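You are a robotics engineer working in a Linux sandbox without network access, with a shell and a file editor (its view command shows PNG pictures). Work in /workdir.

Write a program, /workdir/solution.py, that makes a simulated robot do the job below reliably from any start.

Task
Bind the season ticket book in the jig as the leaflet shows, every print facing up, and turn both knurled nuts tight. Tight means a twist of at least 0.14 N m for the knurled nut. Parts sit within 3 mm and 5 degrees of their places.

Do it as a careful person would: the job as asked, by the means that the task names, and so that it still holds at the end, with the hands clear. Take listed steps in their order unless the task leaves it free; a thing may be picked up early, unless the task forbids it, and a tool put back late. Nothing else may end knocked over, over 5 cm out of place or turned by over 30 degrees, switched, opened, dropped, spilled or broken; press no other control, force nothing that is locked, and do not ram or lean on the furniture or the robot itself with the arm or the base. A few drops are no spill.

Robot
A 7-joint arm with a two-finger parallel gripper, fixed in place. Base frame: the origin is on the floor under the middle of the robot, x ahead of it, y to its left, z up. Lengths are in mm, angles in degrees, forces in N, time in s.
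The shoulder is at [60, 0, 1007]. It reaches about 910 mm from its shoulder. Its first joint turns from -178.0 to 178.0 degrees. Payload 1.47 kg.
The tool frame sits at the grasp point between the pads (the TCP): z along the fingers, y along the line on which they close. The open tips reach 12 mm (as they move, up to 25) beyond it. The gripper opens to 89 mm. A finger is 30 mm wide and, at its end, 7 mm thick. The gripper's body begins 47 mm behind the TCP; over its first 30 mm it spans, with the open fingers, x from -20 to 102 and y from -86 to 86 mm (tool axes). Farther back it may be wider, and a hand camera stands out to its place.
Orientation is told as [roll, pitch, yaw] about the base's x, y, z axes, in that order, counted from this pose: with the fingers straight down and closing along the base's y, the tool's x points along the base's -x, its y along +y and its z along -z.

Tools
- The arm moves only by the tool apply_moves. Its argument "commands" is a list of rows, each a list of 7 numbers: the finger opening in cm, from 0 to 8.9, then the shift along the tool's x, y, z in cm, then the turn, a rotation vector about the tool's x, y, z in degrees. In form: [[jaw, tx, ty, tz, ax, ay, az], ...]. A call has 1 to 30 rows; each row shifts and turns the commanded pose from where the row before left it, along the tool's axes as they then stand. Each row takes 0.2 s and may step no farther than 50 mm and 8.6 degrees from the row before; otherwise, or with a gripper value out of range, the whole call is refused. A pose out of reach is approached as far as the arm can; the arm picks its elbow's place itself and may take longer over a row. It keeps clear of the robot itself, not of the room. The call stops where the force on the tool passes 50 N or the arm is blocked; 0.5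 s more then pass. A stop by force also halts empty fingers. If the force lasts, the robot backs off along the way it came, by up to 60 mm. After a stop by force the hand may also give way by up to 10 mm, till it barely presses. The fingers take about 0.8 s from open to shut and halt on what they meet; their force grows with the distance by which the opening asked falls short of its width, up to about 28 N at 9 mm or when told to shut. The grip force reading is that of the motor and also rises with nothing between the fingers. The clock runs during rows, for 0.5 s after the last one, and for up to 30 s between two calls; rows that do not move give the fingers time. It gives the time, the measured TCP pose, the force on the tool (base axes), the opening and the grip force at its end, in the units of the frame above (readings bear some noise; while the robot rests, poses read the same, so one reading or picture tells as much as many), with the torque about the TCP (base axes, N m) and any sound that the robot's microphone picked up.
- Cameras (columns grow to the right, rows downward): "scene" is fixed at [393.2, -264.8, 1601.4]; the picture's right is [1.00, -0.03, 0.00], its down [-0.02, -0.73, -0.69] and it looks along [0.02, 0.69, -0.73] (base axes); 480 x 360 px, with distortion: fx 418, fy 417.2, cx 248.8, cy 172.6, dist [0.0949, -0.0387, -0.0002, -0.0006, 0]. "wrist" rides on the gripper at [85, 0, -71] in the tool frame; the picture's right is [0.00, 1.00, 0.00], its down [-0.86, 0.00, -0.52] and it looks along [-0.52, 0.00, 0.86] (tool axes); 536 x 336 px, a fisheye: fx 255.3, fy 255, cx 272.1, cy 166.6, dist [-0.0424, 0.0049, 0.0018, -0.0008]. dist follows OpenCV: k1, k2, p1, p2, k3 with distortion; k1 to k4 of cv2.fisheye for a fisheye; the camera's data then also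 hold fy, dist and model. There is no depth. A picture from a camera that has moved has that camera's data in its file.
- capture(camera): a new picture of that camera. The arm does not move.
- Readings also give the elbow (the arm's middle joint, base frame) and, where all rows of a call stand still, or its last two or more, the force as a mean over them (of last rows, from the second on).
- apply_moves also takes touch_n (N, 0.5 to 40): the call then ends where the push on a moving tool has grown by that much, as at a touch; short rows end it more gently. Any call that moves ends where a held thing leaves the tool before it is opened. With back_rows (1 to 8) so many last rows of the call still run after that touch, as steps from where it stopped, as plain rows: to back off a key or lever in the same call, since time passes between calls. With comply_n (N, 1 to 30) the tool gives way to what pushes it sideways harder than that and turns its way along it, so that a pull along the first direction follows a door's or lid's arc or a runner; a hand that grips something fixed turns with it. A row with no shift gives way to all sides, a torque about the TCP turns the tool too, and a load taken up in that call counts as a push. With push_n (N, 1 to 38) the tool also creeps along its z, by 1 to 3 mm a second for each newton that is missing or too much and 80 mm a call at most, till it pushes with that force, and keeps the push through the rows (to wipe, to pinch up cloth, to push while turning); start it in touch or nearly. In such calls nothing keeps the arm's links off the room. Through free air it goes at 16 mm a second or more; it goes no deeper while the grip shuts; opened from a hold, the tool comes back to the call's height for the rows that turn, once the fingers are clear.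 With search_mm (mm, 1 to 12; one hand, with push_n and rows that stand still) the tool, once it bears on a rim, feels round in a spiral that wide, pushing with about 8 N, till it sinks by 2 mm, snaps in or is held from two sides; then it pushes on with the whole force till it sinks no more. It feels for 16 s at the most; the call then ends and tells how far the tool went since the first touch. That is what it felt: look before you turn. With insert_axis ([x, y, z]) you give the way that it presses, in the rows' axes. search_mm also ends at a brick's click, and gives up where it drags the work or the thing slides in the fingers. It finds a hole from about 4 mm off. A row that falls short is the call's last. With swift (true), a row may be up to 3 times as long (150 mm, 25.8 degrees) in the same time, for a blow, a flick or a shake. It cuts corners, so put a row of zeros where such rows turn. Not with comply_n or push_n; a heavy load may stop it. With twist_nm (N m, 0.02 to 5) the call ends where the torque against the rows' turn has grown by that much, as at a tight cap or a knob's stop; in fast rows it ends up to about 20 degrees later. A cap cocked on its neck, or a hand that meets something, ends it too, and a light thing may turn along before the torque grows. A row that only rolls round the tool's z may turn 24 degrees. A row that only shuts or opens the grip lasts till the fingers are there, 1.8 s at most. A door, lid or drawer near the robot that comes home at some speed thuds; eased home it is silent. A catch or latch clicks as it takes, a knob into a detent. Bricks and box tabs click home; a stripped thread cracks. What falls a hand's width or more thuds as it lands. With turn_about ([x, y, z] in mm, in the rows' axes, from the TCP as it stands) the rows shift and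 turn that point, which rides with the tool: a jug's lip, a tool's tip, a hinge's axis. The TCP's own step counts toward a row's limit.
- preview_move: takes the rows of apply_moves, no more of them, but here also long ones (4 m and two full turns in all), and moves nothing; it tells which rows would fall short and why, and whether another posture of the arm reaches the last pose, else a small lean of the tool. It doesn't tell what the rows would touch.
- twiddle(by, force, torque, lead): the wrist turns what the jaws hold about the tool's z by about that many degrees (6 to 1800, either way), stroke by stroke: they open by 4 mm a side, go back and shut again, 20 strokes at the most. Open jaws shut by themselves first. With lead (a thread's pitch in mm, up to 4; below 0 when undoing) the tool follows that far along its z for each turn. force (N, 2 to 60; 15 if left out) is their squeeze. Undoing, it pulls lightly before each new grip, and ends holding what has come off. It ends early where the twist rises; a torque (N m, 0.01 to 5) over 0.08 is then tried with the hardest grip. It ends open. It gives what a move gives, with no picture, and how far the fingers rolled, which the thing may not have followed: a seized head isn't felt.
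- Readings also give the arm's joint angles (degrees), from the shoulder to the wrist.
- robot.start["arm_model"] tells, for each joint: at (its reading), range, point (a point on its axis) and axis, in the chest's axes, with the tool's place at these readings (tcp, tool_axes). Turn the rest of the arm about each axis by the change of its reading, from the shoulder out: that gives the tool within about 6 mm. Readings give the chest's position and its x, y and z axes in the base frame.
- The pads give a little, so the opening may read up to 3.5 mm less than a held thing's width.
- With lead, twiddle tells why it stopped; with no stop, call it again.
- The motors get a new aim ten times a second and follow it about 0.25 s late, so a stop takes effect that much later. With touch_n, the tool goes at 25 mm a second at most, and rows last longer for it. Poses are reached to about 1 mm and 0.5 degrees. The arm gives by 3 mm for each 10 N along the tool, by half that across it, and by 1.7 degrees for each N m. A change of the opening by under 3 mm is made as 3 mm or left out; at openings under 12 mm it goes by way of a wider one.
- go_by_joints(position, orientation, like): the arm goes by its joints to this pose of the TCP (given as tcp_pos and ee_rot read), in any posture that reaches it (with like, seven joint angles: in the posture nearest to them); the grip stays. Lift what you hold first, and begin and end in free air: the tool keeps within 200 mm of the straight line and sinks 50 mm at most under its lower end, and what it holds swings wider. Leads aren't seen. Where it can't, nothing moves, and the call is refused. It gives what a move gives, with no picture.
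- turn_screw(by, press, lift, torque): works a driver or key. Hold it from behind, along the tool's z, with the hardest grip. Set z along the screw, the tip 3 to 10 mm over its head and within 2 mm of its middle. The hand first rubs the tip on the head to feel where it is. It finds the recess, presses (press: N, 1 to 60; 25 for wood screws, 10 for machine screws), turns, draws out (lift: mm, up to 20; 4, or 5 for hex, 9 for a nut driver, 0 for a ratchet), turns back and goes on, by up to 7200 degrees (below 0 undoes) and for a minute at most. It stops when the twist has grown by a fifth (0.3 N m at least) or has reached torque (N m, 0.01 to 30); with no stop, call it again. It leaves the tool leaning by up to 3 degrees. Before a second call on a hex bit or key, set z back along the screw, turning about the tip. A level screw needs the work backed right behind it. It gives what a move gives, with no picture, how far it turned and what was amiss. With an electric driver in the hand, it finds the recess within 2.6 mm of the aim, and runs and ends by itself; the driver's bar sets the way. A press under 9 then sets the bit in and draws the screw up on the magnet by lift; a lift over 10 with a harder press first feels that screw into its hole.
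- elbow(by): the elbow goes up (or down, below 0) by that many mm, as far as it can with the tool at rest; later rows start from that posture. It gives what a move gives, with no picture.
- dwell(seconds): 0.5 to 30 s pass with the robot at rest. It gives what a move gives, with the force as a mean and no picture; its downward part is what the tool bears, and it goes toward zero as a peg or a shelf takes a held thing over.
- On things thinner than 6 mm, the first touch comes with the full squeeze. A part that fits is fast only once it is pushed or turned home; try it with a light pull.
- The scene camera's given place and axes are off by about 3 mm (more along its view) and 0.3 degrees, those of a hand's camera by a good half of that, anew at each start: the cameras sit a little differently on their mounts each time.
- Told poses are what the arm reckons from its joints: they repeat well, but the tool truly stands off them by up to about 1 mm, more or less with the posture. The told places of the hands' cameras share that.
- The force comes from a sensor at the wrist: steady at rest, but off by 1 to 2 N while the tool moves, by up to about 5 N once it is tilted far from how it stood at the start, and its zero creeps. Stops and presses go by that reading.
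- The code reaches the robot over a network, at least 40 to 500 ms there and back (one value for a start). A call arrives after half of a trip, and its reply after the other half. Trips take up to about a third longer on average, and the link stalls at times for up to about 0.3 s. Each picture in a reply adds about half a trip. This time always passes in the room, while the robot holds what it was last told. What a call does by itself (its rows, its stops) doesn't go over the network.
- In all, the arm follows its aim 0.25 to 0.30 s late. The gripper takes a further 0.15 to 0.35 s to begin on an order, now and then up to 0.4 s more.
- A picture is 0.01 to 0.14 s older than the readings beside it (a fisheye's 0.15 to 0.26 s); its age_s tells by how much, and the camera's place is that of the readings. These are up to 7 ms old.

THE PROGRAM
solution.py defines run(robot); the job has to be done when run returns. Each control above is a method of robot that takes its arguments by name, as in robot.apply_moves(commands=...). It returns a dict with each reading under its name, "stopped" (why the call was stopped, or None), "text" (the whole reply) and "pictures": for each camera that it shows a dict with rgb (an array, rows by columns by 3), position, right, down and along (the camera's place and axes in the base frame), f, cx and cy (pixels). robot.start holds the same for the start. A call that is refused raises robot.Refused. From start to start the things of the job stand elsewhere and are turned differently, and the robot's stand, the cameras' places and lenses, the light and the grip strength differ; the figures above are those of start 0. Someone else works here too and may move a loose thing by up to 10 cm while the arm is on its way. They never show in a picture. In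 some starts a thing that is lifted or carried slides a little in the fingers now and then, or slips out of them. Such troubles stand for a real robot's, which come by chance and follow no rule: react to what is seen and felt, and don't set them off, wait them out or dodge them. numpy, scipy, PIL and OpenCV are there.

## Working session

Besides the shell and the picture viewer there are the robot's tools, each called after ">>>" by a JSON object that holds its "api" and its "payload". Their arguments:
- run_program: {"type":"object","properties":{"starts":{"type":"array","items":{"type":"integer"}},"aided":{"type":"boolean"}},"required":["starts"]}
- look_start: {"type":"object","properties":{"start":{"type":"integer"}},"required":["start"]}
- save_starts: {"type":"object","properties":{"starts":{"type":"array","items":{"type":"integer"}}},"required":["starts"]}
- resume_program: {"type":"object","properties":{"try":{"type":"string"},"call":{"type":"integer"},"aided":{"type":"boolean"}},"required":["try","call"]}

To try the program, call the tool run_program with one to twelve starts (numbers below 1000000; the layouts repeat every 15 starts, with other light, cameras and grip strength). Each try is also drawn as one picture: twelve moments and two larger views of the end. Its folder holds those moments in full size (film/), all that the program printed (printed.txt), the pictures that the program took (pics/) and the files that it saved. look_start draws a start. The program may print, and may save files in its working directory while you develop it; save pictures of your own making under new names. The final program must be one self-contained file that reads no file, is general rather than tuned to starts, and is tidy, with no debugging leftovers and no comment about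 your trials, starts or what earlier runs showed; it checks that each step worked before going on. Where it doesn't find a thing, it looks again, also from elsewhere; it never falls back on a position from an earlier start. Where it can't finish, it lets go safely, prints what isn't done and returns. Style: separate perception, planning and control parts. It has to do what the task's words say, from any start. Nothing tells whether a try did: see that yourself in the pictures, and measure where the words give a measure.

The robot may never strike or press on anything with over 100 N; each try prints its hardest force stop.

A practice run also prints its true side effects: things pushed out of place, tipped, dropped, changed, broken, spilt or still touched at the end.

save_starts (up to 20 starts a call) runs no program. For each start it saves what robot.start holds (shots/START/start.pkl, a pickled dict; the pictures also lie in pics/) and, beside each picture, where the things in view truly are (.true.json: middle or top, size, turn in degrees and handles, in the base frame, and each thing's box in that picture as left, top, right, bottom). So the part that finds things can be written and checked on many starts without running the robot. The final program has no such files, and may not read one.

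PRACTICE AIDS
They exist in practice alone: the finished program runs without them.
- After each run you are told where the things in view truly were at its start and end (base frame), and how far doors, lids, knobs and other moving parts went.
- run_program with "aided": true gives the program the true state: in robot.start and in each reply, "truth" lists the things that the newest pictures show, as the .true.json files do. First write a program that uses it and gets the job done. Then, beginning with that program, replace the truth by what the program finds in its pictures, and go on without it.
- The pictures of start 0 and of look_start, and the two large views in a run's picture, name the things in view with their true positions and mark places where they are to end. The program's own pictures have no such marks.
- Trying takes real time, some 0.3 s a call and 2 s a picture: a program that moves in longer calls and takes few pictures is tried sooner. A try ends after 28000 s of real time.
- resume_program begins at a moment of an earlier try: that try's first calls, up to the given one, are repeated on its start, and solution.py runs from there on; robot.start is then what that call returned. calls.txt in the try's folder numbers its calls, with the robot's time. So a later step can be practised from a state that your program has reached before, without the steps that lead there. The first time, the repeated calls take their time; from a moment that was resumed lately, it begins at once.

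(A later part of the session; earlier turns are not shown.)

```bash
cd /workdir/dev; cat geo.py parts.py hand.py plan.py arm.py dbg.py
```

```text
"""Bind the season ticket book: back cover into the jig, the sheets and the strap onto its posts, two nuts on top.

The file has four parts: geometry, perception, planning and control. Lengths are in mm, angles in degrees, and a
pose is a 4 x 4 matrix. The frame of a sheet, a cover or the strap lies on its top face, midway between its holes
(or posts), with x along its length and y towards the bound edge.
"""
from collections import namedtuple
from copy import copy
from itertools import islice

import cv2
import numpy as np
from scipy.spatial.transform import Rotation

# ---------------------------------------------------------------------------------------------------------------
# Geometry
# ---------------------------------------------------------------------------------------------------------------

FINGERS_DOWN = np.diag([-1.0, 1.0, -1.0, 1.0])


def shift(x=0.0, y=0.0, z=0.0):
    pose = np.eye(4)
    pose[:3, 3] = x, y, z
    return pose


def turn(x=0.0, y=0.0, z=0.0):
    """Pose that turns by the given rotation vector."""
    pose = np.eye(4)
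    pose[:3, :3] = Rotation.from_rotvec([x, y, z], degrees=True).as_matrix()
    return pose


def nudge(step):
    """Pose made of three shifts and a rotation vector."""
    return shift(*step[:3]) @ turn(*step[3:6])


def difference(a, b):
    """The step that leads from pose a to pose b, in the axes of a."""
    between = inverse(a) @ b
    return np.r_[between[:3, 3], Rotation.from_matrix(between[:3, :3]).as_rotvec(degrees=True)]


def near(a, b, distance, angle=180.0):
    step = difference(a, b)
    return np.linalg.norm(step[:3]) < distance and np.linalg.norm(step[3:]) < angle


def inverse(pose):
    result = np.eye(4)
    result[:3, :3] = pose[:3, :3].T
    result[:3, 3] = -pose[:3, :3].T @ pose[:3, 3]
    return result


def transform(pose, points):
    return np.asarray(points, float) @ pose[:3, :3].T + pose[:3, 3]


def place(pose):
    return pose[:3, 3].copy()


def heading(pose):
    return float(np.degrees(np.arctan2(pose[1, 0], pose[0, 0])))


def slope(pose):
    """Angle between the pose's z and the vertical."""
    return float(np.degrees(np.arccos(min(1.0, abs(pose[2, 2])))))


def level(pose):
    return shift(*place(pose)) @ turn(z=heading(pose))


def moved_to(pose, point):
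    return shift(*point - place(pose)) @ pose


def raised(pose, by):
    return shift(z=by) @ pose


def at_height(pose, z):
    return raised(pose, z - pose[2, 3])


def wrap(angle):
    return (angle + 180.0) % 360.0 - 180.0


def unit(vectors):
    return vectors / (np.linalg.norm(vectors, axis=-1, keepdims=True) + 1e-9)


# ---------------------------------------------------------------------------------------------------------------
# The kit and the hand
# ---------------------------------------------------------------------------------------------------------------

Part = namedtuple("Part", "name colour thickness printed length front back tab",
                  defaults=(False, 140.0, -42.0, 10.0, 0))

BRASS, RED, BLACK = (165, 120, 35), (125, 38, 42), (34, 35, 39)
BACK_COVER = Part("back cover", RED, 3.0)
STRAP = Part("binding strap", BRASS, 3.0, False, 131.4, -8.7, 8.7)
NUT = Part("knurled nut", BRASS, 11.0, False, 20.0, -10.0, 10.0)
SHEETS = (Part("green ticket pad", (130, 188, 152), 6.0, True),
          Part("orange ticket pad", (220, 153, 80), 6.0, True),
          Part("blue ticket pad", (128, 175, 222), 6.0, True),
          Part("black divider", BLACK, 2.0, tab=1),
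          Part("pink ticket pad", (223, 169, 188), 6.0, True),
          Part("yellow ticket pad", (222, 208, 108), 6.0, True),
          Part("purple ticket pad", (165, 134, 192), 6.0, True),
          Part("white divider", (225, 223, 222), 2.0, tab=-1),
          Part("front cover", RED, 3.0, True),
          STRAP)
PADS = [part for part in SHEETS if part.name.endswith("pad")]

POST_X, POST_RADIUS, POST_HEIGHT, THREAD_LENGTH, THREAD_PITCH = 45.0, 3.0, 56.5, 12.0, 1.0
HOLE_RADIUS, NUT_RADIUS, NUT_BORE = 3.6, 10.0, 3.1
TABLE, RIB_HEIGHT, JIG_FLOOR, JIG_WALL = 740.0, 15.0, 12.0, 7.0
JIG_HEIGHT = TABLE + JIG_FLOOR
JIG_BASE = np.array([95.0, 42.0])
SEAT = shift(y=16.0, z=BACK_COVER.thickness)


def width(part):
    return part.back - part.front


def grip_width(part):
    return 2 * POST_RADIUS if part is BACK_COVER else width(part)


def middle(part):
    """From a part's frame to the middle of its top face."""
    return shift(y=(part.front + part.back) / 2)


def underside(part, pose):
    """Height of the middle of a part's lower face."""
    return (pose @ middle(part) @ shift(z=-part.thickness))[2, 3]


def on_ribs(part, pose):
    return slope(pose) < 3.0 and abs(underside(part, pose) - TABLE - RIB_HEIGHT) < 3.0


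def book_box(stack):
    """The low and the high corner, in the jig's frame, of a book with a stack of this height on its back cover."""
    return np.array([-70.0, -26.0, 0.0]), np.array([70.0, 26.0, SEAT[2, 3] + stack])


def reversed_pose(part, pose):
    """The pose of a part that covers the same ground the other way round."""
    return pose @ middle(part) @ turn(z=180) @ inverse(middle(part))

SHOULDER = np.array([60.0, 0.0, 1007.0])
LENS_CIRCLE = 262.0
FULL_OPENING = 89.0
CAMERA_BOX = ((0, -45, -110), (104, 45, -44))


def tip_depth(opening):
    """How far the finger tips reach beyond the TCP."""
    return float(np.interp(opening, [0, 12, 20, 30, 40, 52, 60, 70, 80, 89],
                           [24.5, 25.2, 25.2, 24.8, 24.0, 22.6, 21.1, 18.8, 15.8, 12.4]))


def hand_boxes(opening, pad=1.5):
    """Boxes in the tool frame that hold the fingers, their links and the palm."""
    half, tip = opening / 2, tip_depth(opening)
    boxes = [((-26, -54, -150), (26 + pad, 54, -46 + pad))]
    for inner, outer, top, bottom, width in ((half, half + 7, tip - 11, tip, 15), (half, half + 14, tip - 52, tip - 10, 16),
                                             (half - 3, half + 30, tip - 75, tip - 42, 16)):
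        for side in (-1, 1):
            low, high = sorted((side * (inner - pad), side * (outer + pad)))
            boxes.append(((-width - pad, low, top), (width + pad, high, bottom + pad)))
    return boxes

# ---------------------------------------------------------------------------------------------------------------
# Planning
# ---------------------------------------------------------------------------------------------------------------

CARRY_HEIGHT = 855.0
LONGEST_STRETCH, WIDEST_SPIN = 642.0, 155.0
OVERHANG, FINGER_ROOM = 6.0, 32.0
LEANING, STEEPEST_GRASP = 6.0, 28.0
Grasp = namedtuple("Grasp", "tool jaw direct")


def bearing(pose):
    return float(np.degrees(np.arctan2(pose[1, 3] - SHOULDER[1], pose[0, 3] - SHOULDER[0])))


def wrist_spin(pose):
    """About the angle of the last joint at a tool pose."""
    return wrap(bearing(pose) - heading(pose))


def stretch(pose):
    """Distance from the shoulder to the wrist that a tool pose asks for."""
    flange = place(pose) - 247.0 * pose[:3, 2] - SHOULDER
    along = flange @ pose[:3, 2]
    return float(np.hypot(along, np.sqrt(flange @ flange - along ** 2) - 76.0))


def reachable(pose):
    return max(stretch(pose), stretch(raised(pose, 60.0))) < LONGEST_STRETCH and abs(wrist_spin(pose)) < WIDEST_SPIN


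def line(start, end, step):
    """Poses along the straight way from start to end, at most a step apart."""
    rotation = difference(start, end)[3:]
    way = place(end) - place(start)
    count = int(max(1, np.ceil(np.linalg.norm(way) / step), np.ceil(np.linalg.norm(rotation) / 8.0)))
    return [shift(*way * t) @ start @ turn(*rotation * t) for t in np.arange(1, count + 1) / count]


def swing(start, end, step=45.0):
    """Poses from start to end, turning the wrist the way that its range allows."""
    spin = wrist_spin(start), wrist_spin(end)
    yaw = bearing(start) - spin[0], bearing(start) + wrap(bearing(end) - bearing(start)) - spin[1]
    lean = [difference(turn(z=y) @ turn(x=180), shift(*-place(p)) @ p)[3:] for y, p in zip(yaw, (start, end))]
    way = place(end) - place(start)
    count = int(max(1, np.ceil(np.linalg.norm(way) / step),
                    np.ceil(np.hypot(yaw[1] - yaw[0], np.linalg.norm(lean[1] - lean[0])) / 7.5)))
    return [shift(*place(start) + way * t) @ turn(z=yaw[0] + (yaw[1] - yaw[0]) * t) @ turn(x=180)
            @ turn(*lean[0] + (lean[1] - lean[0]) * t) for t in np.arange(1, count + 1) / count]


def route(start, end):
    """Up to carrying height, across, and down."""
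    high = [at_height(pose, max(CARRY_HEIGHT, pose[2, 3])) for pose in (start, end)]
    return line(start, high[0], 25.0) + swing(*high) + line(high[1], end, 25.0)


def viewpoint(direction, radius, height=1045.0, lean=30.0):
    """A tool pose from which the hand's camera looks down on the table."""
    return shift(*SHOULDER[:2]) @ turn(z=direction) @ shift(x=radius, z=height) @ turn(x=180) @ turn(y=lean)


def overhang(part, pose, jig, stack):
    """How far the finger tips are to reach below a sheet: on the book, not as far as the next sheet."""
    x, y, z = transform(inverse(jig), place(pose @ middle(part)))
    gap = z - part.thickness - book_box(stack)[1][2]
    return float(np.clip(gap - 0.5, -0.5, OVERHANG)) if abs(x) < 85.0 and abs(y) < 10.0 else OVERHANG


def sheet_grasps(part, below):
    """Grasps by the long edges. Those near an end, with the hand leaning, are for parts that lie far off."""
    for offset, lean in ((0, 0), (0, 4), (49, 8), (49, 15), (49, 22), (49, 30), (49, 38)):
        for side in (1, -1):
            if offset and side == part.tab:
                continue
            tips = shift(x=side * offset, z=7.5 * np.sin(np.radians(lean)) - part.thickness - below)
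            hand = turn(z=90 - 90 * side) @ FINGERS_DOWN @ turn(y=lean) @ shift(z=-tip_depth(width(part) - 2))
            yield Grasp(middle(part) @ tips @ hand, width(part) + 12.0, offset == 0)


def cover_grasps():
    for side in (1, -1):
        yield Grasp(shift(x=side * POST_X, z=POST_HEIGHT - 8.0) @ turn(z=90 - 90 * side) @ FINGERS_DOWN, 40.0, True)


def nut_grasps(pose, jig):
    """Grasps from straight above, first those that keep the camera on the robot's side, away from the leaflets.
    Those with the edges of the pads are for a nut that lies close to the jig."""
    hands = [turn(z=heading(jig) + angle) @ turn(x=180) for angle in range(0, 360, 30)]
    hands.sort(key=lambda hand: -abs(wrist_spin(moved_to(hand, place(pose)))))
    for offset in (0.0, 8.0, -8.0):
        for hand in hands:
            tool = turn(z=-heading(pose)) @ hand @ shift(x=offset, z=NUT.thickness - 2.0 - tip_depth(2 * NUT_RADIUS))
            yield Grasp(tool, 2 * NUT_RADIUS + 12.0, offset == 0)


def shortfall(part):
    """By how much the fingers may stop above their grasp and still hold a part."""
    return (0.0 if part is NUT else OVERHANG) + max(part.thickness / 2, 1.5)


def way_clear(part, pose, jig):
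    """The level shift that draws a sheet off what it leans on, or else away from the jig."""
    outline = transform(inverse(jig) @ pose @ middle(part), rectangle(part).points).reshape(-1, 3)[:, :2]
    needs = np.r_[JIG_BASE - outline.min(0), JIG_BASE + outline.max(0)] + FINGER_ROOM
    outward = (jig[:3, 0], jig[:3, 1], -jig[:3, 0], -jig[:3, 1])[np.argmin(needs)]
    return (unit(pose[:3, 2] * [1, 1, 0]) if slope(pose) > LEANING else outward) * np.clip(needs.min(), 30.0, 60.0)


def touches(part, pose, way):
    """Places for the shut fingers on a sheet's face, to draw it along a way. A sheet that leans would jam if it were
    pressed below its support, so its highest places come first."""
    face, x, y = pose @ middle(part), part.length / 2 - 4.0, width(part) / 2 - 3.0
    spots = transform(face, [(a * x, b * y, 0) for a in np.linspace(-1, 1, 11) for b in np.linspace(-1, 1, 11)])
    along = turn(z=np.degrees(np.arctan2(way[1], way[0])))
    for spot in sorted(spots, key=lambda p: np.tan(np.radians(LEANING)) * np.linalg.norm(p - place(face)) - p[2])[:50]:
        for angle, half_tip in ((0, 15.0), (180, 15.0), (90, 7.0), (270, 7.0)):
            tips = shift(*spot + unit(way) * half_tip * (slope(pose) > LEANING)) @ along @ turn(z=angle) @ FINGERS_DOWN
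            yield Grasp(inverse(pose) @ tips @ shift(z=-tip_depth(0.0)), 0.0, False)


def block(pose, xs, ys, zs):
    """Points that fill a box."""
    axes = (np.linspace(low, high, int((high - low) / 5) + 2) for low, high in (xs, ys, zs))
    return transform(pose, np.stack(np.meshgrid(*axes), -1).reshape(-1, 3))


def jig_points(jig, stack):
    """Points that stand for the jig and for the book in it, if there is one yet."""
    points = [block(jig, *zip(-JIG_BASE, JIG_BASE), (-JIG_FLOOR, 0))]
    points += [block(jig, ends, (-35, 35), (0, JIG_WALL)) for ends in ((-83, -40), (40, 83))]
    if stack is not None:
        points.append(block(jig, *zip(*book_box(stack))))
        points += [block(jig @ SEAT, (x - 10, x + 10), (-10, 10), (0, POST_HEIGHT)) for x in (-POST_X, POST_X)]
    return np.concatenate(points)


def collides(tool, opening, points):
    local = transform(inverse(tool), points)
    return any(((local > low) & (local < high)).all(1).any() for low, high in [*hand_boxes(opening), CAMERA_BOX])


def hover(part, pose, grasp):
    """Where the tool waits and looks before it goes down to a grasp. Before a touch, it looks along the sheet."""
    if grasp.jaw:
        return raised(pose @ grasp.tool, 58.0 if part is BACK_COVER else 45.0)
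    above = at_height(level(pose @ middle(part)), CARRY_HEIGHT - 10.0) @ FINGERS_DOWN
    return min(above, above @ turn(z=180), key=lambda tool: abs(wrist_spin(tool)))


def sort_out(grasps, part, pose, obstacles, lift=0.0):
    """Of the grasps that the arm can reach and hover over: those that are clear, if lifted, and those that are not."""
    grasps = [grasp for grasp in grasps if reachable(pose @ grasp.tool)
              and not collides(hover(part, pose, grasp), grasp.jaw, obstacles)]
    clashes = [collides(raised(pose @ grasp.tool, lift), grasp.jaw, obstacles) for grasp in grasps]
    return ([grasp for grasp, clash in zip(grasps, clashes) if clash == kind] for kind in (False, True))


def grasps_of(part, pose, jig, stack):
    """The grasps in the order in which to try them. For a sheet that has come off its ribs they are of different
    kinds, and one of them is a mere touch with the shut fingers."""
    fixed = jig_points(jig, stack)
    if part not in SHEETS:
        clear, hemmed = sort_out(nut_grasps(pose, jig) if part is NUT else cover_grasps(), part, pose, fixed)
        return clear + hemmed
    table = block(at_height(level(pose), TABLE), (-90, 90), (-90, 60), (0, 0))
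    grasps = sheet_grasps(part, overhang(part, pose, jig, stack)) if slope(pose) < STEEPEST_GRASP else []
    clear, hemmed = sort_out(grasps, part, pose, np.r_[fixed, table], shortfall(part))
    if on_ribs(part, pose) and clear:
        return clear[:2] + other_places(clear)
    free_touches, hemmed_touches = sort_out(touches(part, pose, way_clear(part, pose, jig)), part, pose, fixed)
    return clear[:1] + other_places(clear)[:1] + (free_touches + hemmed_touches)[:1] + hemmed[:1]


def other_places(grasps):
    """The grasps that take hold elsewhere than the first."""
    return [grasp for grasp in grasps if abs(grasp.tool[0, 3] - grasps[0].tool[0, 3]) > 25.0]

# ---------------------------------------------------------------------------------------------------------------
# Control
# ---------------------------------------------------------------------------------------------------------------

ATTEMPTS = 8
TIGHT = 0.2
NUT_ENTRY, NUT_CLEARANCE = 2.3, 4.0


class Trouble(Exception):
    """A step has not worked out."""


class Arm:
    """Moves the tool to poses of the base frame and keeps track of the pose last commanded."""

    def __init__(self, robot):
        self.robot = robot
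        self.aim = np.eye(4)
        self.read(robot.start)
        self.mount = inverse(self.pose) @ camera_pose(robot.start["pictures"]["wrist"])
        self.jaw = FULL_OPENING

    def read(self, reply):
        self.pose = shift(*reply["tcp_pos"])
        self.pose[:3, :3] = Rotation.from_euler("xyz", reply["ee_rot"], degrees=True).as_matrix()
        self.pose = self.pose @ FINGERS_DOWN
        self.opening = float(reply["grip_width"])
        self.stopped = reply.get("stopped") or ""
        self.reply = reply  #dbg
        if self.stopped or not near(self.aim, self.pose, 1.8, 0.9):
            self.aim = self.pose

    def call(self, control, **arguments):
        """Use one of the robot's controls. Returns whether nothing stopped it."""
        try:
            self.read(control(**arguments))
        except self.robot.Refused as refusal:
            self.aim = self.pose
            raise Trouble(f"a move was refused: {refusal}") from None
        return not self.stopped

    def look(self):
        picture = self.robot.capture(camera="wrist")["pictures"]["wrist"]
        keep(self, picture)  #dbg
        return View(picture, self.pose, self.mount, self.opening)

    def follow(self, path, rest=1, **options):
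        """Run through closely spaced poses. Returns whether nothing stopped the tool."""
        poses = [self.aim, *path] + [path[-1]] * rest
        steps = [difference(a, b) for a, b in zip(poses, poses[1:])]
        rows = [[self.jaw / 10, *(step[:3] / 10).tolist(), *step[3:].tolist()] for step in steps]
        for first in range(0, len(rows), 30):
            self.aim = poses[min(first + 30, len(rows))]
            if not self.call(self.robot.apply_moves, commands=rows[first:first + 30], **options):
                return False
        return True

    def move(self, target, step=25.0, rest=1, **options):
        return self.follow(line(self.aim, target, step), rest, **options)

    def travel(self, target):
        if not self.follow(route(self.aim, target), rest=2):
            raise Trouble("the arm was stopped on its way: " + self.stopped)

    def rise(self, height=CARRY_HEIGHT):
        self.move(at_height(self.aim, max(self.aim[2, 3], height)), step=15.0)

    def settle(self, target):
        """Go to a pose in free air as exactly as the arm can."""
        self.move(target, step=15.0)
        for _ in range(3):
            if near(self.pose, target, 0.3, 0.25):
                break
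            self.aim = self.pose
            self.move(target)

    def lower(self, by, touch=3.0, step=4.0):
        """Go straight down till something is touched. Returns whether the way was free."""
        return self.move(raised(self.aim, -by), step, touch_n=touch)

    def feel(self, radius=2.0):
        """Push lightly and circle, so that what is under the tool finds its way over a rim."""
        self.follow([self.aim], push_n=4.0, search_mm=radius)

    def press(self, target, force):
        """Press lightly with the shut fingers on what lies about a pose. Returns the height of their tips."""
        self.rise()
        self.jaw = 0.0
        self.travel(at_height(target, CARRY_HEIGHT))
        self.lower(CARRY_HEIGHT - tip_depth(0.0) - target[2, 3] + 3.0)
        self.follow([self.aim], rest=4, push_n=force)
        return self.pose[2, 3] - tip_depth(0.0)

    def grip(self, jaw):
        self.jaw = float(jaw)
        self.follow([self.aim])

    def twist(self, by):
        """Turn a nut on its thread. Returns whether it has come tight."""
        self.call(self.robot.twiddle, by=by, force=15.0, torque=TIGHT, lead=THREAD_PITCH)
        self.aim, self.jaw = self.pose, self.opening
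        return "rose to the torque asked" in self.stopped

    def reposture(self, target):
        """Go to a pose in the plain posture: elbow up, the arm in one upright plane."""
        like = [bearing(target), 10.0, 0.0, 100.0, 0.0, 70.0, wrist_spin(target)]
        angles = Rotation.from_matrix((target @ FINGERS_DOWN)[:3, :3]).as_euler("xyz", degrees=True)
        self.aim = target
        self.call(self.robot.go_by_joints, position=place(target).tolist(), orientation=angles.tolist(), like=like)

import pickle
np.set_printoptions(precision=2,suppress=True,linewidth=190)
class D: n=0; tag=''; calls=0; truth=None; t=0
def keep(a,picture):
    D.n+=1
    pickle.dump(dict(pic=picture,tool=a.pose,opening=a.opening,mount=a.mount,truth=D.truth),open(f'{D.n:03d}_{D.tag}.pkl','wb'))
def say(*x):
    x=[f'[{D.calls} p{D.n} {D.t:.0f}s]',*[round(float(v),2) if isinstance(v,(float,np.floating)) else v for v in x]]
    with open('log.txt','a') as f: print(*x,file=f)
    if x[1]=='TROUBLE': print(*x[:3])
def state(a):
    r=a.reply
    return f'z {a.pose[2,3]:.1f} F {r["wrist_force"]} w {a.opening} J {np.int32(r["joint angles"])} {a.stopped.replace("stopped in ","").split("; the commanded")[0].replace("the force on the tool changed by as much as was asked","touch")[:150]}'
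class Spy:
    def __init__(s,r):
        s.r=r; s.start=r.start; s.Refused=r.Refused; D.truth=r.start.get('truth')
        if 'wrist' not in (s.start.get('pictures') or {}): s.start['pictures']=r.capture(camera='wrist')['pictures']
    def __getattr__(s,n):
        f=getattr(s.r,n)
        def g(**k):
            rep=f(**k); D.calls+=1; D.t=rep.get('time_s',D.t); D.truth=rep.get('truth',D.truth)
            for l in rep['text'].split('\n'):
                if 'sound' in l or 'heard' in l or 'microphone' in l: say('SOUND',l[:150])
            return rep
        return g
def true_pose(t):
    s=t['size']; P=shift(*t['centre'])@turn(z=t['yaw'])
    if 'nut' in t['name']: return P@shift(z=5.5)
    if 'back' in t['name']: return P@shift(y=16,z=-26.5)
    if 'strap' in t['name']: return P@shift(z=1.5)
    return P@shift(y=s[1]/2-10,z=s[2]/2)
```

```bash
cd /workdir/dev; cat view.py fit.py shapes.py find.py; cat chaos.py c1.py
```

```text
# ---------------------------------------------------------------------------------------------------------------
# Perception
# ---------------------------------------------------------------------------------------------------------------


class View:
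    """A picture together with the camera that took it."""

    def __init__(self, picture, tool=None, mount=None, opening=None):
        self.image = np.asarray(picture["rgb"], np.float32)
        self.toned = tones(cv2.GaussianBlur(self.image, (0, 0), 0.6))
        self.pose = camera_pose(picture) if tool is None else tool @ mount
        self.focal = np.array([picture["f"], picture.get("fy", picture["f"])], float)
        self.centre = np.array([picture["cx"], picture["cy"]], float)
        self.dist = np.r_[np.asarray(picture.get("dist", []), float), np.zeros(5)][:5]
        self.fisheye = picture.get("model") == "fisheye"
        self.tool = tool
        self.opening = opening

    def project(self, points):
        q = transform(inverse(self.pose), points)
        k = self.dist
        if self.fisheye:
            radius = np.hypot(q[..., 0], q[..., 1]) + 1e-9
            t = np.arctan2(radius, q[..., 2])
            t2 = t * t
            flat = q[..., :2] * (t * (1 + t2 * (k[0] + t2 * (k[1] + t2 * (k[2] + t2 * k[3])))) / radius)[..., None]
        else:
            a, b = np.moveaxis(np.clip(q[..., :2] / np.maximum(q[..., 2:], 1.0), -1.2, 1.2), -1, 0)
            r2 = a * a + b * b
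            gain = 1 + r2 * (k[0] + r2 * (k[1] + r2 * k[4]))
            flat = np.stack([a * gain + 2 * k[2] * a * b + k[3] * (r2 + 2 * a * a),
                             b * gain + 2 * k[3] * a * b + k[2] * (r2 + 2 * b * b)], -1)
        return flat * self.focal + self.centre

    def sample(self, pixels):
        return look_up(self.image, pixels, cv2.INTER_CUBIC)

    def tones(self, pixels):
        return look_up(self.toned, pixels, cv2.INTER_LINEAR)

    def shows(self, points, margin=3):
        """Which points lie in the picture and are not hidden by the hand."""
        pixels = self.project(points)
        rows, columns = self.image.shape[:2]
        inside = ((pixels >= margin) & (pixels <= [columns - 1 - margin, rows - 1 - margin])).all(-1)
        if self.fisheye:
            inside &= np.linalg.norm(pixels - self.centre, axis=-1) < LENS_CIRCLE - margin
        if self.opening is not None:
            to_tool = inverse(self.tool)
            inside &= ~hidden(transform(to_tool, place(self.pose)), transform(to_tool, points), hand_boxes(self.opening))
        return inside

    def plan(self, pose, size, pitch):
        """The picture as it lies on the xy plane of a pose: colours, which cells show, and the cells' places."""
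        xs, ys = (np.arange(-(n // 2), n // 2 + 1) * pitch for n in np.int32(np.array(size) / pitch))
        points = transform(pose, np.stack(np.meshgrid(xs, ys, [0.0]), -1)[:, :, 0])
        return np.clip(self.sample(self.project(points)), 0, 255), self.shows(points), points


def look_up(image, pixels, interpolation):
    flat = np.asarray(pixels, np.float32).reshape(-1, pixels.shape[-2], 2)
    values = cv2.remap(image, flat, None, interpolation, borderMode=cv2.BORDER_REPLICATE)
    return values.reshape(pixels.shape[:-1] + (3,))


def tones(colours):
    """Colours on a scale on which steps between dark ones count for more."""
    return np.float32(np.sqrt(np.maximum(colours, 0) + 4.0) * 22.0)


def camera_pose(picture):
    left, _, right = np.linalg.svd(np.array([picture["right"], picture["down"], picture["along"]], float).T)
    pose = shift(*picture["position"])
    pose[:3, :3] = left @ right
    return pose


def hidden(eye, points, boxes):
    """Which points a set of axis-aligned boxes, each (low corner, high corner), hides from the eye."""
    ray = points - eye
    ray = np.where(np.abs(ray) < 1e-6, 1e-6, ray)
    result = np.zeros(points.shape[:-1], bool)
    for low, high in boxes:
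        a, b = (np.array(low) - eye) / ray, (np.array(high) - eye) / ray
        enter, leave = np.minimum(a, b).max(-1), np.maximum(a, b).min(-1)
        result |= (enter < leave) & (leave > 0) & (enter < 1)
    return result


SAMPLES = 5
Outline = namedtuple("Outline", "points along out depth")
Fit = namedtuple("Fit", "pose support score")


def edge(start, end, out, depth=0.0, length=12.0):
    """A straight edge in pieces of about the given length. Depth is that of a wall below it."""
    start, way = np.array(start, float), np.subtract(end, start)
    count = max(1, int(round(np.linalg.norm(way) / length)))
    points = start + np.linspace(0, 1, count * SAMPLES).reshape(count, SAMPLES, 1) * way
    return Outline(points, np.broadcast_to(unit(way), points.shape),
                   np.broadcast_to(unit(np.array(out, float)), points.shape), np.full(count, depth))


def straight(start, end, depth=0.0, length=12.0, trim=2.0):
    """The edge of a level face that lies to the left of the way from start to end, without its very corners."""
    along = unit(np.subtract(end, start))
    return edge(start + trim * along, end - trim * along, np.cross(along, [0, 0, 1.0]), depth, length)


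def ring(centre, radius, depth=0.0, hole=False, count=8, about=None):
    """A level circle, or the half of it that lies about a direction."""
    angles = (np.arange(count * SAMPLES).reshape(count, SAMPLES) + 0.5) * 2 * np.pi / (count * SAMPLES)
    if about is not None:
        angles = np.arctan2(about[1], about[0]) + (angles - np.pi) / 2
    radial = np.stack([np.cos(angles), np.sin(angles), 0 * angles], -1)
    return Outline(centre + radius * radial, np.cross([0, 0, 1.0], radial), -radial if hole else radial,
                   np.full(count, depth))


def joined(outlines):
    return Outline(*map(np.concatenate, zip(*outlines)))


def chosen(outline, which):
    return Outline(*(a[which] for a in outline))


def polygon(corners, **options):
    corners = [np.array([x, y, 0.0]) for x, y in corners]
    return joined(straight(a, b, **options) for a, b in zip(corners, corners[1:] + corners[:1]))


def in_picture(view, pose, outline):
    """An outline's pixels, its outward normals there, and how many pixels wide the wall below each piece shows."""
    pixels, along, out, foot = (view.project(transform(pose, outline.points + step)) for step in
                                (0, 0.1 * outline.along, 0.1 * outline.out, -outline.depth[:, None, None] * [0, 0, 1]))
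    normals = unit((along - pixels)[..., ::-1] * [1, -1])
    normals *= np.sign((normals * (out - pixels)).sum(-1, keepdims=True))
    return pixels, normals, np.maximum(((foot - pixels) * normals).sum(-1).mean(1), 0)


def trace(view, pose, shape):
    """The pieces of a shape's outline that a view shows: their pixels, normals and vagueness, how the pixels move
    with each freedom of the pose, and the share of the outline that they are. A wide wall shows its foot as well."""
    outline = shape(transform(inverse(pose), place(view.pose)))
    wall = in_picture(view, pose, outline)[2]
    wide, drop = wall > 3, outline.depth[:, None, None] * [0, 0, 1]
    tops = outline._replace(points=outline.points - 0.5 * drop * ((wall > 0) & ~wide)[:, None, None])
    feet = outline._replace(points=outline.points - drop)
    outline = joined([tops, chosen(feet, wide)])
    vague = np.r_[np.where(wide, 1.0, wall), np.ones(wide.sum())]
    pixels, normals, _ = in_picture(view, pose, outline)
    rates = np.stack([view.project(transform(pose @ nudge(step), outline.points)) - pixels
                      for step in 0.01 * np.eye(6)], -1) / 0.01
    shown = view.shows(transform(pose, outline.points)).all(1)
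    return pixels[shown], normals[shown], vague[shown], rates[shown], shown.mean()


def contrast(view, pixels, normals, span):
    """How well the colours on the two sides of outline points differ, from 0 to 1."""
    rise = np.linalg.norm(view.tones(pixels + span * normals) - view.tones(pixels - span * normals), axis=-1)
    return (rise / (rise + 30.0)).mean(-1)


def roam(view, pose, shape, slack, random):
    """Draw ever closer clouds of poses, and give the one whose outline lies best on edges."""
    spread = np.diag(np.square(slack))
    for _ in range(8):
        pixels, normals, _, rates, share = trace(view, pose, shape)
        if share < 0.2:
            break
        pixels, normals, rates = (a[:, 1::2].reshape(-1, *a.shape[2:]) for a in (pixels, normals, rates))
        steps = random.multivariate_normal(np.zeros(6), spread, 400)
        moves = np.einsum("pij,sj->spi", rates, steps)
        span = np.clip(0.5 * (moves * normals).sum(-1).std(), 1.0, 6.0)
        best = steps[np.argsort(-contrast(view, pixels + moves, normals, span))[:25]]
        pose, spread = pose @ nudge(best.mean(0)), 0.8 * np.cov(best.T) + 0.2 * spread
    return pose


def find_edges(view, pixels, normals, reach):
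    """For each piece of an outline: how far outward (in pixels) an edge lies, and how strong it is."""
    offsets = np.arange(-reach - 1.0, reach + 1.01, 0.25)
    profile = view.sample(pixels[:, :, None] + offsets[:, None] * normals[:, :, None]).mean(1)
    rise = np.linalg.norm(profile[:, 6:] - profile[:, :-6], axis=-1)
    offsets = offsets[3:-3]
    peaks = (rise[:, 1:-1] >= rise[:, 2:]) & (rise[:, 1:-1] > rise[:, :-2])
    best = (peaks * rise[:, 1:-1] / (1 + (offsets[1:-1] / reach) ** 2)).argmax(1) + 1
    before, height, after = (rise[np.arange(len(rise)), best + i] for i in (-1, 0, 1))
    fine = np.clip(0.125 * (after - before) / np.maximum(2 * height - before - after, 1e-6), -0.25, 0.25)
    return offsets[best] + fine, height * peaks.any(1)


def refine(view, pose, shape, expected, slack):
    """Pull a shape onto the nearest edges. A seventh unknown takes up the spread of bright areas into dark ones."""
    slack, bias = np.r_[slack, 0.25], 0.0
    for reach in (3.0, 2.0, 1.5):
        pixels, normals, vague, rates, share = trace(view, pose, shape)
        if share < 0.2:
            return Fit(pose, 0.0, 0.0)
        offsets, strength = find_edges(view, pixels, normals, reach)
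        weights = (strength > 6) / (0.12 + 4.0 / np.maximum(strength, 1.0) + 0.3 * vague)
        across = np.c_[np.einsum("spij,spi->sj", rates, normals) / SAMPLES, np.ones(len(offsets))]
        step = robust_step(across, offsets - bias, weights, np.r_[difference(expected, pose), bias], slack, reach)
        misses = offsets - bias - across @ step
        pose, bias = pose @ nudge(step), bias + step[6]
    support = np.mean((weights > 0) & (np.abs(misses) < 0.6 + 0.3 * vague)) * min(1.0, 2 * share)
    sharpness = contrast(view, pixels + rates @ step[:6], normals, 1.0).mean()
    return Fit(pose, support, support + sharpness - 0.002 * np.sum((difference(expected, pose) / slack[:6]) ** 2))


def robust_step(rates, gaps, weights, drift, slack, reach):
    """Least squares step that closes the gaps and gives little weight to those which disagree with the rest."""
    step = np.zeros(rates.shape[1])
    for tolerance in np.geomspace(reach, max(0.4, reach / 5), 6):
        share = weights ** 2 / (1 + ((gaps - rates @ step) / tolerance) ** 2) ** 2
        step = np.linalg.solve(rates.T * share @ rates + np.diag(slack ** -2.0),
                               rates.T * share @ gaps - drift / slack ** 2)
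    return step


def fit(view, expected, shape, slack, tries=4, possible=lambda pose: True):
    """The best fit of a shape to a view. Slack tells how far each of the six freedoms may be off what is expected."""
    random = np.random.default_rng(int(view.image.sum()))
    starts = [expected] + [roam(view, expected, shape, slack, random) for _ in range(tries)]
    fits = [refine(view, start, shape, expected, slack) for start in starts]
    return max((f for f in fits if possible(f.pose)), key=lambda f: f.score, default=Fit(expected, 0.0, 0.0))


def face_outline(part):
    x, front, back = part.length / 2, part.front, part.back
    tab = [(part.tab * a, front - b) for a, b in ((25, 0), (25, 7), (65, 7), (65, 0))][::part.tab] if part.tab else []
    return polygon([(-x, front), *tab, (x, front), (x, back), (-x, back)], depth=part.thickness)


def flanks(eye, axis, radius, low, high):
    """The two upright lines that bound a cylinder as seen from the eye."""
    across = np.cross(unit((axis - eye) * [1, 1, 0]), [0, 0, 1.0])
    return joined(edge(axis + out * radius + [0, 0, low], axis + out * radius + [0, 0, high], out, length=5.0)
                  for out in (across, -across))


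def post_outline(eye, x):
    """The sides of a post's thread and the far rim of its tip."""
    foot, top = np.array([x, 0, 0]), POST_HEIGHT - 0.7
    return joined([flanks(eye, foot, POST_RADIUS, top - 15.0, top),
                   ring(foot + [0, 0, top], POST_RADIUS, count=4, about=foot - eye)])


def posts_shape(eye):
    return joined(post_outline(eye, x) for x in (-POST_X, POST_X))


def hole_outline(eye, x, depth):
    """A hole's rim, and what shows of its lower rim."""
    centre = np.array([x, 0, 0])
    lower = ring(centre - [0, 0, depth], HOLE_RADIUS, hole=True)
    through = lower.points + (eye - lower.points) * depth / (eye[2] + depth)
    shown = np.linalg.norm(through - centre, axis=-1).mean(1) < HOLE_RADIUS - 0.6
    return joined([ring(centre, HOLE_RADIUS, hole=True), chosen(lower, shown)])


def shape_of(part, threaded=False):
    """A part's shape: a function that gives its outline as seen from an eye. Posts hide a threaded sheet's holes."""
    if part is NUT:
        rings = [ring((0, 0, -1), NUT_RADIUS, NUT.thickness - 2, count=12), ring((0, 0, 0), NUT_BORE, hole=True)]
        return lambda eye: joined([*rings, flanks(eye, np.zeros(3), NUT_RADIUS, 1.5 - NUT.thickness, -1.5)])
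    face = face_outline(part)
    if part is BACK_COVER:
        return lambda eye: joined([face, posts_shape(eye)])
    return lambda eye: joined([face] + [hole_outline(eye, x, part.thickness) for x in (-POST_X, POST_X) if not threaded])


def jig_shape(eye=None):
    """The label and the outer edges of the walls and the base. The frame lies in the middle of the pocket's floor."""
    label = polygon([(-30, 30), (30, 30), (30, 40), (-30, 40)], trim=1.0)
    ends = [edge((x, 31, 0), (x, 39, 0), (x, 0, 0), length=3.0) for x in (-30, 30)]
    base = polygon([(-94.7, -41.7), (94.7, -41.7), (94.7, 41.7), (-94.7, 41.7)], depth=JIG_FLOOR, length=20.0)
    walls = []
    for side in (-1, 1):
        corners = [(side * x, side * y, JIG_WALL)
                   for x, y in ((40, -28), (40, -34.7), (82.7, -34.7), (82.7, 34.7), (40, 34.7), (40, 28))]
        walls += [straight(a, b, trim=1.0) for a, b in zip(corners, corners[1:])]
    return joined([label, *ends, base, *walls])


def finger_shape(opening):
    """The edges of the wide open fingers that the hand's camera sees against the background, in the tool frame."""
    edges = []
    for side in (-1, 1):
        y = side * (opening / 2 + np.array([7.6, 8.45, 0.75, 0.2, 3.5, 6.0]))
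        edges += [edge((15, y[0], -2), (15, y[0], 8), (0, side, 0), length=5.0),
< truncated lines 295-296 >
...=5.0),
                  edge((-14, y[3], -14), (-14, y[3], 8), (0, -side, 0), length=5.0),
                  edge((15, y[4], 10.1), (15, y[5], 10.1), (0, 0, 1))]
    outline = joined(edges)
    return lambda eye: outline


Lead = namedtuple("Lead", "score pose view")


def colour_misfit(seen, colour):
    """How badly colours fit a part's colour, under unknown exposure and with channels that may be burnt out."""
    gap = np.log((np.clip(seen, 0, 255) + 15.0) / (np.array(colour) + 15.0))
    valid = seen < 250
    count = valid.sum(-1, keepdims=True)
    gain = np.where(count > 0, (gap * valid).sum(-1, keepdims=True) / np.maximum(count, 1), gap.max(-1, keepdims=True))
    rest = np.where(valid, gap - gain, np.maximum(gap - gain, 0))
    vivid = np.log(max(colour) + 15.0) - np.log(min(colour) + 15.0)
    return (rest ** 2).sum(-1) / (0.09 + 0.11 * vivid) ** 2 + (gain[..., 0] / 0.55) ** 2


def likeness(seen, colour):
    return 1 / (1 + (colour_misfit(seen, colour) / 3.0) ** 2)


def edge_field(colours, shown):
    """Strength and direction of the edges in a plan, as the cosine and sine of the doubled angle."""
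    gx, gy = (cv2.Sobel(tones(colours), cv2.CV_32F, *order, scale=0.25) for order in ((1, 0), (0, 1)))
    xx, xy, yy = (gx * gx).sum(-1), (gx * gy).sum(-1), (gy * gy).sum(-1)
    size = np.sqrt(xx + yy)
    weight = cv2.erode(np.float32(shown), np.ones((3, 3))) / ((size + 1.0) * (size + 25.0))
    return [(xx - yy) * weight, 2 * xy * weight]


def ground(view, height):
    """The level plane at a height below a hand camera, and the size of what the camera sees of it."""
    span = 2.0 * (view.pose[2, 3] - height) + 200.0
    return at_height(level(view.pose), height), (span, span * 0.8)


def slopes(jig, stack):
    """Planes, and their sizes, on which a part may rest that has fallen on the jig: the book's top and its flanks."""
    corner = book_box(stack)[1] + 3.0
    yield jig @ shift(z=corner[2]), (260.0, 200.0)
    for direction in (0, 90, 180, 270):
        for tilt in (18, 36, 54):
            rim = shift(x=corner[direction // 90 % 2], z=min(corner[2], 30.0) if tilt > 45 else corner[2])
            yield jig @ turn(z=direction) @ rim @ turn(y=tilt), (260.0, 260.0)


def detect(view, outline, plane, headings, pitch, colour=None, count=3):
    """Poses on a plane at which an outline best matches the edges and the colour in a view."""
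    colours, shown, points = view.plan(*plane, pitch)
    fields = edge_field(colours, shown) + ([likeness(colours, colour) * shown] if colour else [])
    fields = [cv2.GaussianBlur(np.float32(field), (0, 0), 0.8) for field in fields]
    flat, out = outline.points.reshape(-1, 3), outline.out.reshape(-1, 3)
    half = int((np.linalg.norm(flat, axis=1).max() + 5.0) / pitch) + 1
    scores = []
    for angle in headings:
        doubled = 2 * (np.arctan2(out[:, 1], out[:, 0]) + np.radians(angle))
        kernels = np.zeros((3, 2 * half + 1, 2 * half + 1), np.float32)
        for layer, offset, value in ((0, 0, np.cos(doubled)), (1, 0, np.sin(doubled)), (2, -4, 1.0), (2, 5, -1.0)):
            cells = np.int32(np.round(transform(turn(z=angle), flat + offset * out) / pitch)) + half
            np.add.at(kernels[layer], (cells[:, 1], cells[:, 0]), value / len(flat))
        scores.append(sum(cv2.filter2D(f, -1, k, borderType=cv2.BORDER_CONSTANT) for f, k in zip(fields, kernels)))
    best, which = np.max(scores, 0), np.argmax(scores, 0)
    peaks = sorted(zip(*np.nonzero((best >= cv2.dilate(best, np.ones((9, 9)))) & (best > 0.2))), key=lambda c: -best[c])
    return [Lead(best[cell], moved_to(plane[0], points[cell]) @ turn(z=headings[which[cell]]), view)
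            for cell in peaks[:count]]


def rectangle(part):
    x, y = part.length / 2, width(part) / 2
    return polygon([(-x, -y), (x, -y), (x, y), (-x, y)], length=10.0)


def hue(colour):
    red, green, blue = colour
    return np.degrees(np.arctan2(np.sqrt(3.0) * (green - blue), 2.0 * red - green - blue))


def mismatch(view, part, pose):
    """How unlike a part the middle of a face looks, by its colour and its print. From 1 on, it is something else."""
    colours, shown, _ = view.plan(pose @ middle(part), (min(64.0, part.length - 6), width(part) - 6), 1.0)
    if shown.mean() < 0.5:
        return np.inf
    detail = np.linalg.norm(tones(colours) - tones(cv2.medianBlur(np.uint8(colours), 13)), axis=-1)
    doubts = [colour_misfit(np.median(colours[shown], 0), part.colour) / 9.0]
    if part.printed:
        doubts.append(12.0 / max(np.percentile(detail[shown], 97), 1.0))
    elif part.colour != BRASS:
        doubts.append(np.percentile(detail[shown], 88) / 30.0)
    if part.colour == BLACK:
        doubts.append(np.median(colours[shown]) / np.percentile(view.image, 80) / 0.8)
    if part.colour == RED:
        doubts.append(abs(wrap(hue(np.median(colours[shown], 0)) - hue(RED))) / 15.0)
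    if part in PADS:
        gaps = {pad: abs(wrap(hue(pad.colour) - hue(colours[shown].mean(0)))) for pad in PADS}
        doubts.append(gaps[part] / (gaps[part] + min(gaps[pad] for pad in PADS if pad is not part)) / 0.75)
    mismatch.last = np.array(doubts)  #dbg
    return float(max(doubts))


def leads_for(part, view, planes):
    """Where a view may show a part, on the table or on further planes, each place scored by outline and looks."""
    if part is NUT:
        outline, headings, pitch = shape_of(NUT)(np.array([1.0, 0, 300])), [0], 1.5
        planes = [ground(view, TABLE + 9.0)] + [(raised(pose, 6.0), size) for pose, size in planes[:1]]
    else:
        outline, headings, pitch = rectangle(part), np.arange(0, 180, 6), 3.0 if part is STRAP else 4.0
        planes = [ground(view, TABLE + RIB_HEIGHT), *planes]
    for plane in planes:
        if not faces(plane[0], view):
            continue
        for score, pose, _ in detect(view, outline, plane, headings, pitch, part.colour, 4):
            pose = pose @ inverse(middle(part))
            if score > 0.5 and above_table(part, pose, 12.0) and (doubt := mismatch(view, part, pose)) < 1.0:
                yield Lead(score - 0.5 * doubt - 0.1 * (plane is not planes[0]), pose, view)


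def faces(pose, view):
    """Whether a camera looks on the top of something, and not at a flat angle."""
    return unit(place(view.pose) - place(pose)) @ pose[:3, 2] > 0.5


def above_table(part, pose, margin):
    return transform(pose @ middle(part), rectangle(part).points)[..., 2].min() > TABLE + part.thickness - margin


def behind_book(view, pose, jig, stack):
    """Whether the book, with the nuts that may be on it, stands between a camera and the middle of a low thing."""
    low, high = book_box(stack)
    eye, spot = (transform(inverse(jig), place(p)) for p in (view.pose, pose))
    return spot[2] < high[2] - 10.0 and hidden(eye, spot, [(low, high + [0, 0, NUT.thickness])])


def along_sight(view, pose, height):
    """The pose that lies at another height on the same line of sight."""
    sight = place(pose) - place(view.pose)
    return shift(*sight * (height - pose[2, 3]) / sight[2]) @ pose


def either_way(part, pose):
    return [pose] if part in (NUT, STRAP) else [pose, reversed_pose(part, pose)]


def propped(view, part, pose):
    """Poses in which a part covers about the same piece of a view as at a pose, but leans with an edge on the table."""
    for lean in ((-40, 0), (-20, 0), (20, 0), (40, 0), (0, -15), (0, 15)):
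        face = level(pose @ middle(part)) @ turn(*lean)
        rise = face[2, 3] - transform(face, rectangle(part).points)[..., 2].min()
        yield along_sight(view, face, TABLE + part.thickness + rise) @ inverse(middle(part))


def lying(view, part, guess, doubt):
    """Fits of a part near a guess: level on the table, level on the ribs, and resting anyhow."""
    tilt, spin = (1.0, 0.01) if part is NUT else (6.0, 3.0)
    flat, free = np.array([doubt, doubt, 0.7, 0.4, 0.4, spin]), np.array([doubt, doubt, 5.0, tilt, tilt, spin])
    shape, ways = shape_of(part), either_way(part, guess)

    def possible(pose):
        return faces(pose, view) and above_table(part, pose, np.linalg.norm(place(view.pose) - place(pose)) / 35.0)

    def resting(poses):
        fits = [fit(view, pose, shape, free, 4, possible) for pose in poses]
        return [found._replace(score=found.score - 0.12) for found in fits]

    fits = resting(ways) + [fit(view, along_sight(view, level(pose), TABLE + height + part.thickness), shape, flat, 3)
                            for pose in ways for height in (0.0, RIB_HEIGHT)]
    if part is not NUT and max(found.score for found in fits) < 1.35:
        fits += resting(start for pose in ways for start in propped(view, part, pose))
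    return fits


def sharpness(view, pose, shape):
    pixels, normals, _, _, share = trace(view, pose, shape)
    return share * contrast(view, pixels, normals, 1.5).mean() if share else 0.0


def on_leaflet(part, pose, views, jig):
    """Whether a find may be a mere picture on the leaflets behind the jig: it is, unless two views agree on it."""
    spot = place(pose @ middle(part))
    behind = transform(inverse(jig), spot)[1]
    if not 100.0 < behind < 190.0:
        return behind > 100.0
    slack = np.array([1.5, 1.5, 1.0, 0.5, 0.5, 0.7])
    return sum(fit(view, pose, shape_of(part), slack, 1).score > 1.2 and mismatch(view, part, pose) < 1.0
               for view in views) < 2


def find(part, views, taken, jig, stack, fallen):
    """Yield the poses at which the views seem to show a part, the likeliest first, leaving out places that are taken.
    A part that may have fallen is also looked for on and against the book."""
    taken, planes = list(taken), list(slopes(jig, stack)) if fallen else []
    leads = [lead for view in views for lead in leads_for(part, view, planes)
             if not behind_book(view, lead.pose @ middle(part), jig, stack)]
    for _, pose, view in sorted(leads, key=lambda lead: -lead.score):
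        spot = place(pose @ middle(part))
        if all(np.linalg.norm((spot - other)[:2]) > 18.0 for other in taken):
            taken.append(spot)
            found = max(lying(view, part, pose, 3.0),
                        key=lambda f: f.score + sum(sharpness(other, f.pose, shape_of(part)) for other in views))
            find.last = _, found.support, found.score  #dbg
            if found.support > 0.5 and found.score > 1.1 and not on_leaflet(part, found.pose, views, jig):
                yield found.pose


def measure(view, part, guess):
    """The pose of a part that lies near a guess in a close view, or None."""
    found = max(lying(view, part, guess, 4.0), key=lambda f: f.score)
    say('  measure', difference(guess, found.pose), found.support, found.score, 'mis', mismatch(view, part, found.pose))  #dbg
    return found.pose if found.support > 0.5 and found.score > 1.1 and mismatch(view, part, found.pose) < 1.0 else None


def measure_held(view, part, guess):
    """The pose of a held part, or None. It stays where it was gripped unless the view shows that it slid."""
    if part is BACK_COVER:
        slid = (2.0, 1.5, 3.0, 1.0, 3.0, 3.0)
    else:
        slid = (3.0, 0.6, 4.0, 2.0 if part is STRAP else 6.0, 3.0, 0.5)
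    still = fit(view, guess, shape_of(part), np.minimum(slid, (0.5, 0.6, 0.5, 0.5, 0.5, 0.5)), 2)
    moved = fit(view, guess, shape_of(part), np.array(slid), 6)
    found = moved if moved.score > still.score + 0.05 else still
    say('  held', difference(guess, found.pose), found.support, 'moved', moved.score - still.score)  #dbg
    return found.pose if found.support > 0.5 else None


def measure_posts(view, guess):
    """The back cover's pose by the tips of its posts, or None."""
    found = fit(view, guess, posts_shape, np.array([1.0, 1.0, 0.3, 0.01, 0.01, 0.8]))
    say('  posts', difference(guess, found.pose), found.support)  #dbg
    return at_height(found.pose, guess[2, 3]) if found.support > 0.5 else None


def measure_cover(view, seat):
    """The pose of the back cover if it lies in the jig, or None."""
    found = fit(view, seat, shape_of(BACK_COVER), np.array([1.5, 1.5, 1.0, 0.3, 0.3, 1.5]))
    say('  seated', difference(seat, found.pose), found.support)  #dbg
    return at_height(level(found.pose), seat[2, 3]) if found.support > 0.5 and near(seat, found.pose, 4.5, 3.5) else None


def find_jig(views):
    """The jig's pose by its best match in any view, or None."""
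    leads = [lead for view in views
             for lead in detect(view, jig_shape(), ground(view, JIG_HEIGHT), np.arange(0, 360, 5), 3.0, count=1)]
    fits = [fit(view, pose, jig_shape, np.array([3.0, 3.0, 0.5, 0.01, 0.01, 3.0]))
            for _, pose, view in sorted(leads, key=lambda lead: -lead.score)[:3]]
    best = max(fits, key=lambda f: f.score, default=None)
    return best.pose if best and best.support > 0.6 else None


def measure_jig(view, guess):
    """The jig's pose in a close view, or None."""
    found = fit(view, guess, jig_shape, np.array([2.0, 2.0, 0.5, 0.01, 0.01, 1.0]))
    say('jig', place(found.pose), heading(found.pose), found.support)  #dbg
    return at_height(found.pose, JIG_HEIGHT) if found.support > 0.55 else None


def mount_error(view):
    """How far the hand's camera sits from its given place, by where the wide open fingers show."""
    bare = copy(view)
    bare.opening = None
    found = fit(bare, view.tool, finger_shape(view.opening), np.array([2.5, 2.5, 2.5, 0.01, 0.01, 0.01]))
    return difference(view.tool, found.pose)[:3]

def tell(job,name):
    for t in (D.truth['things'] if isinstance(D.truth,dict) else D.truth or []):
        if t['name']==name: say('   TRUTH',name,transform(inverse(job.jig),t['centre']),'yaw',wrap(t['yaw']-heading(job.jig)),'tilt',t.get('tilt'))
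def chaos(robot,DROPS,tighten=False):
    robot=Spy(robot); job=Job(robot); arm=job.arm
    fetch=job.fetch; todo=list(DROPS); survey=job.survey; cur=[None]
    def fetch2(part):
        fetch(part); cur[0]=part
        for d in todo:
            if part.name.startswith(d[0]):
                todo.remove(d); _,x,y,yaw,z=d
                P=job.jig@SEAT@shift(x,y)@turn(z=yaw)
                T=job.tool_for(P)
                if not reachable(at_height(T,855)): T=job.tool_for(P@turn(z=180))
                arm.travel(at_height(T,855) if z is None else raised(T,POST_HEIGHT+part.thickness+z))
                arm.grip(grip_width(part)+10); say('DROP',d)
                raise Trouble('dropped')
    def survey2():
        survey()
        if cur[0]: tell(job,cur[0].name)
    job.fetch=fetch2; job.survey=survey2
    if not tighten:
        job.add_nut=lambda x: job.start_nut(x)
    global ATTEMPTS
    ATTEMPTS=4
    for name,step,*a in job.steps():
        r=job.attempt(step,*a); say('STEP',name,r)
        if r:
            print('FAILED',name,r)
            break
    job.leave()
def run(robot):
    chaos(robot,[('black',0,-35,0,4),('pink',0,0,0,4),('white',0,-35,0,4),('front',-60,-20,0,None),('binding',0,-35,0,4),('knurled',70,-72,0,None)],True)
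```

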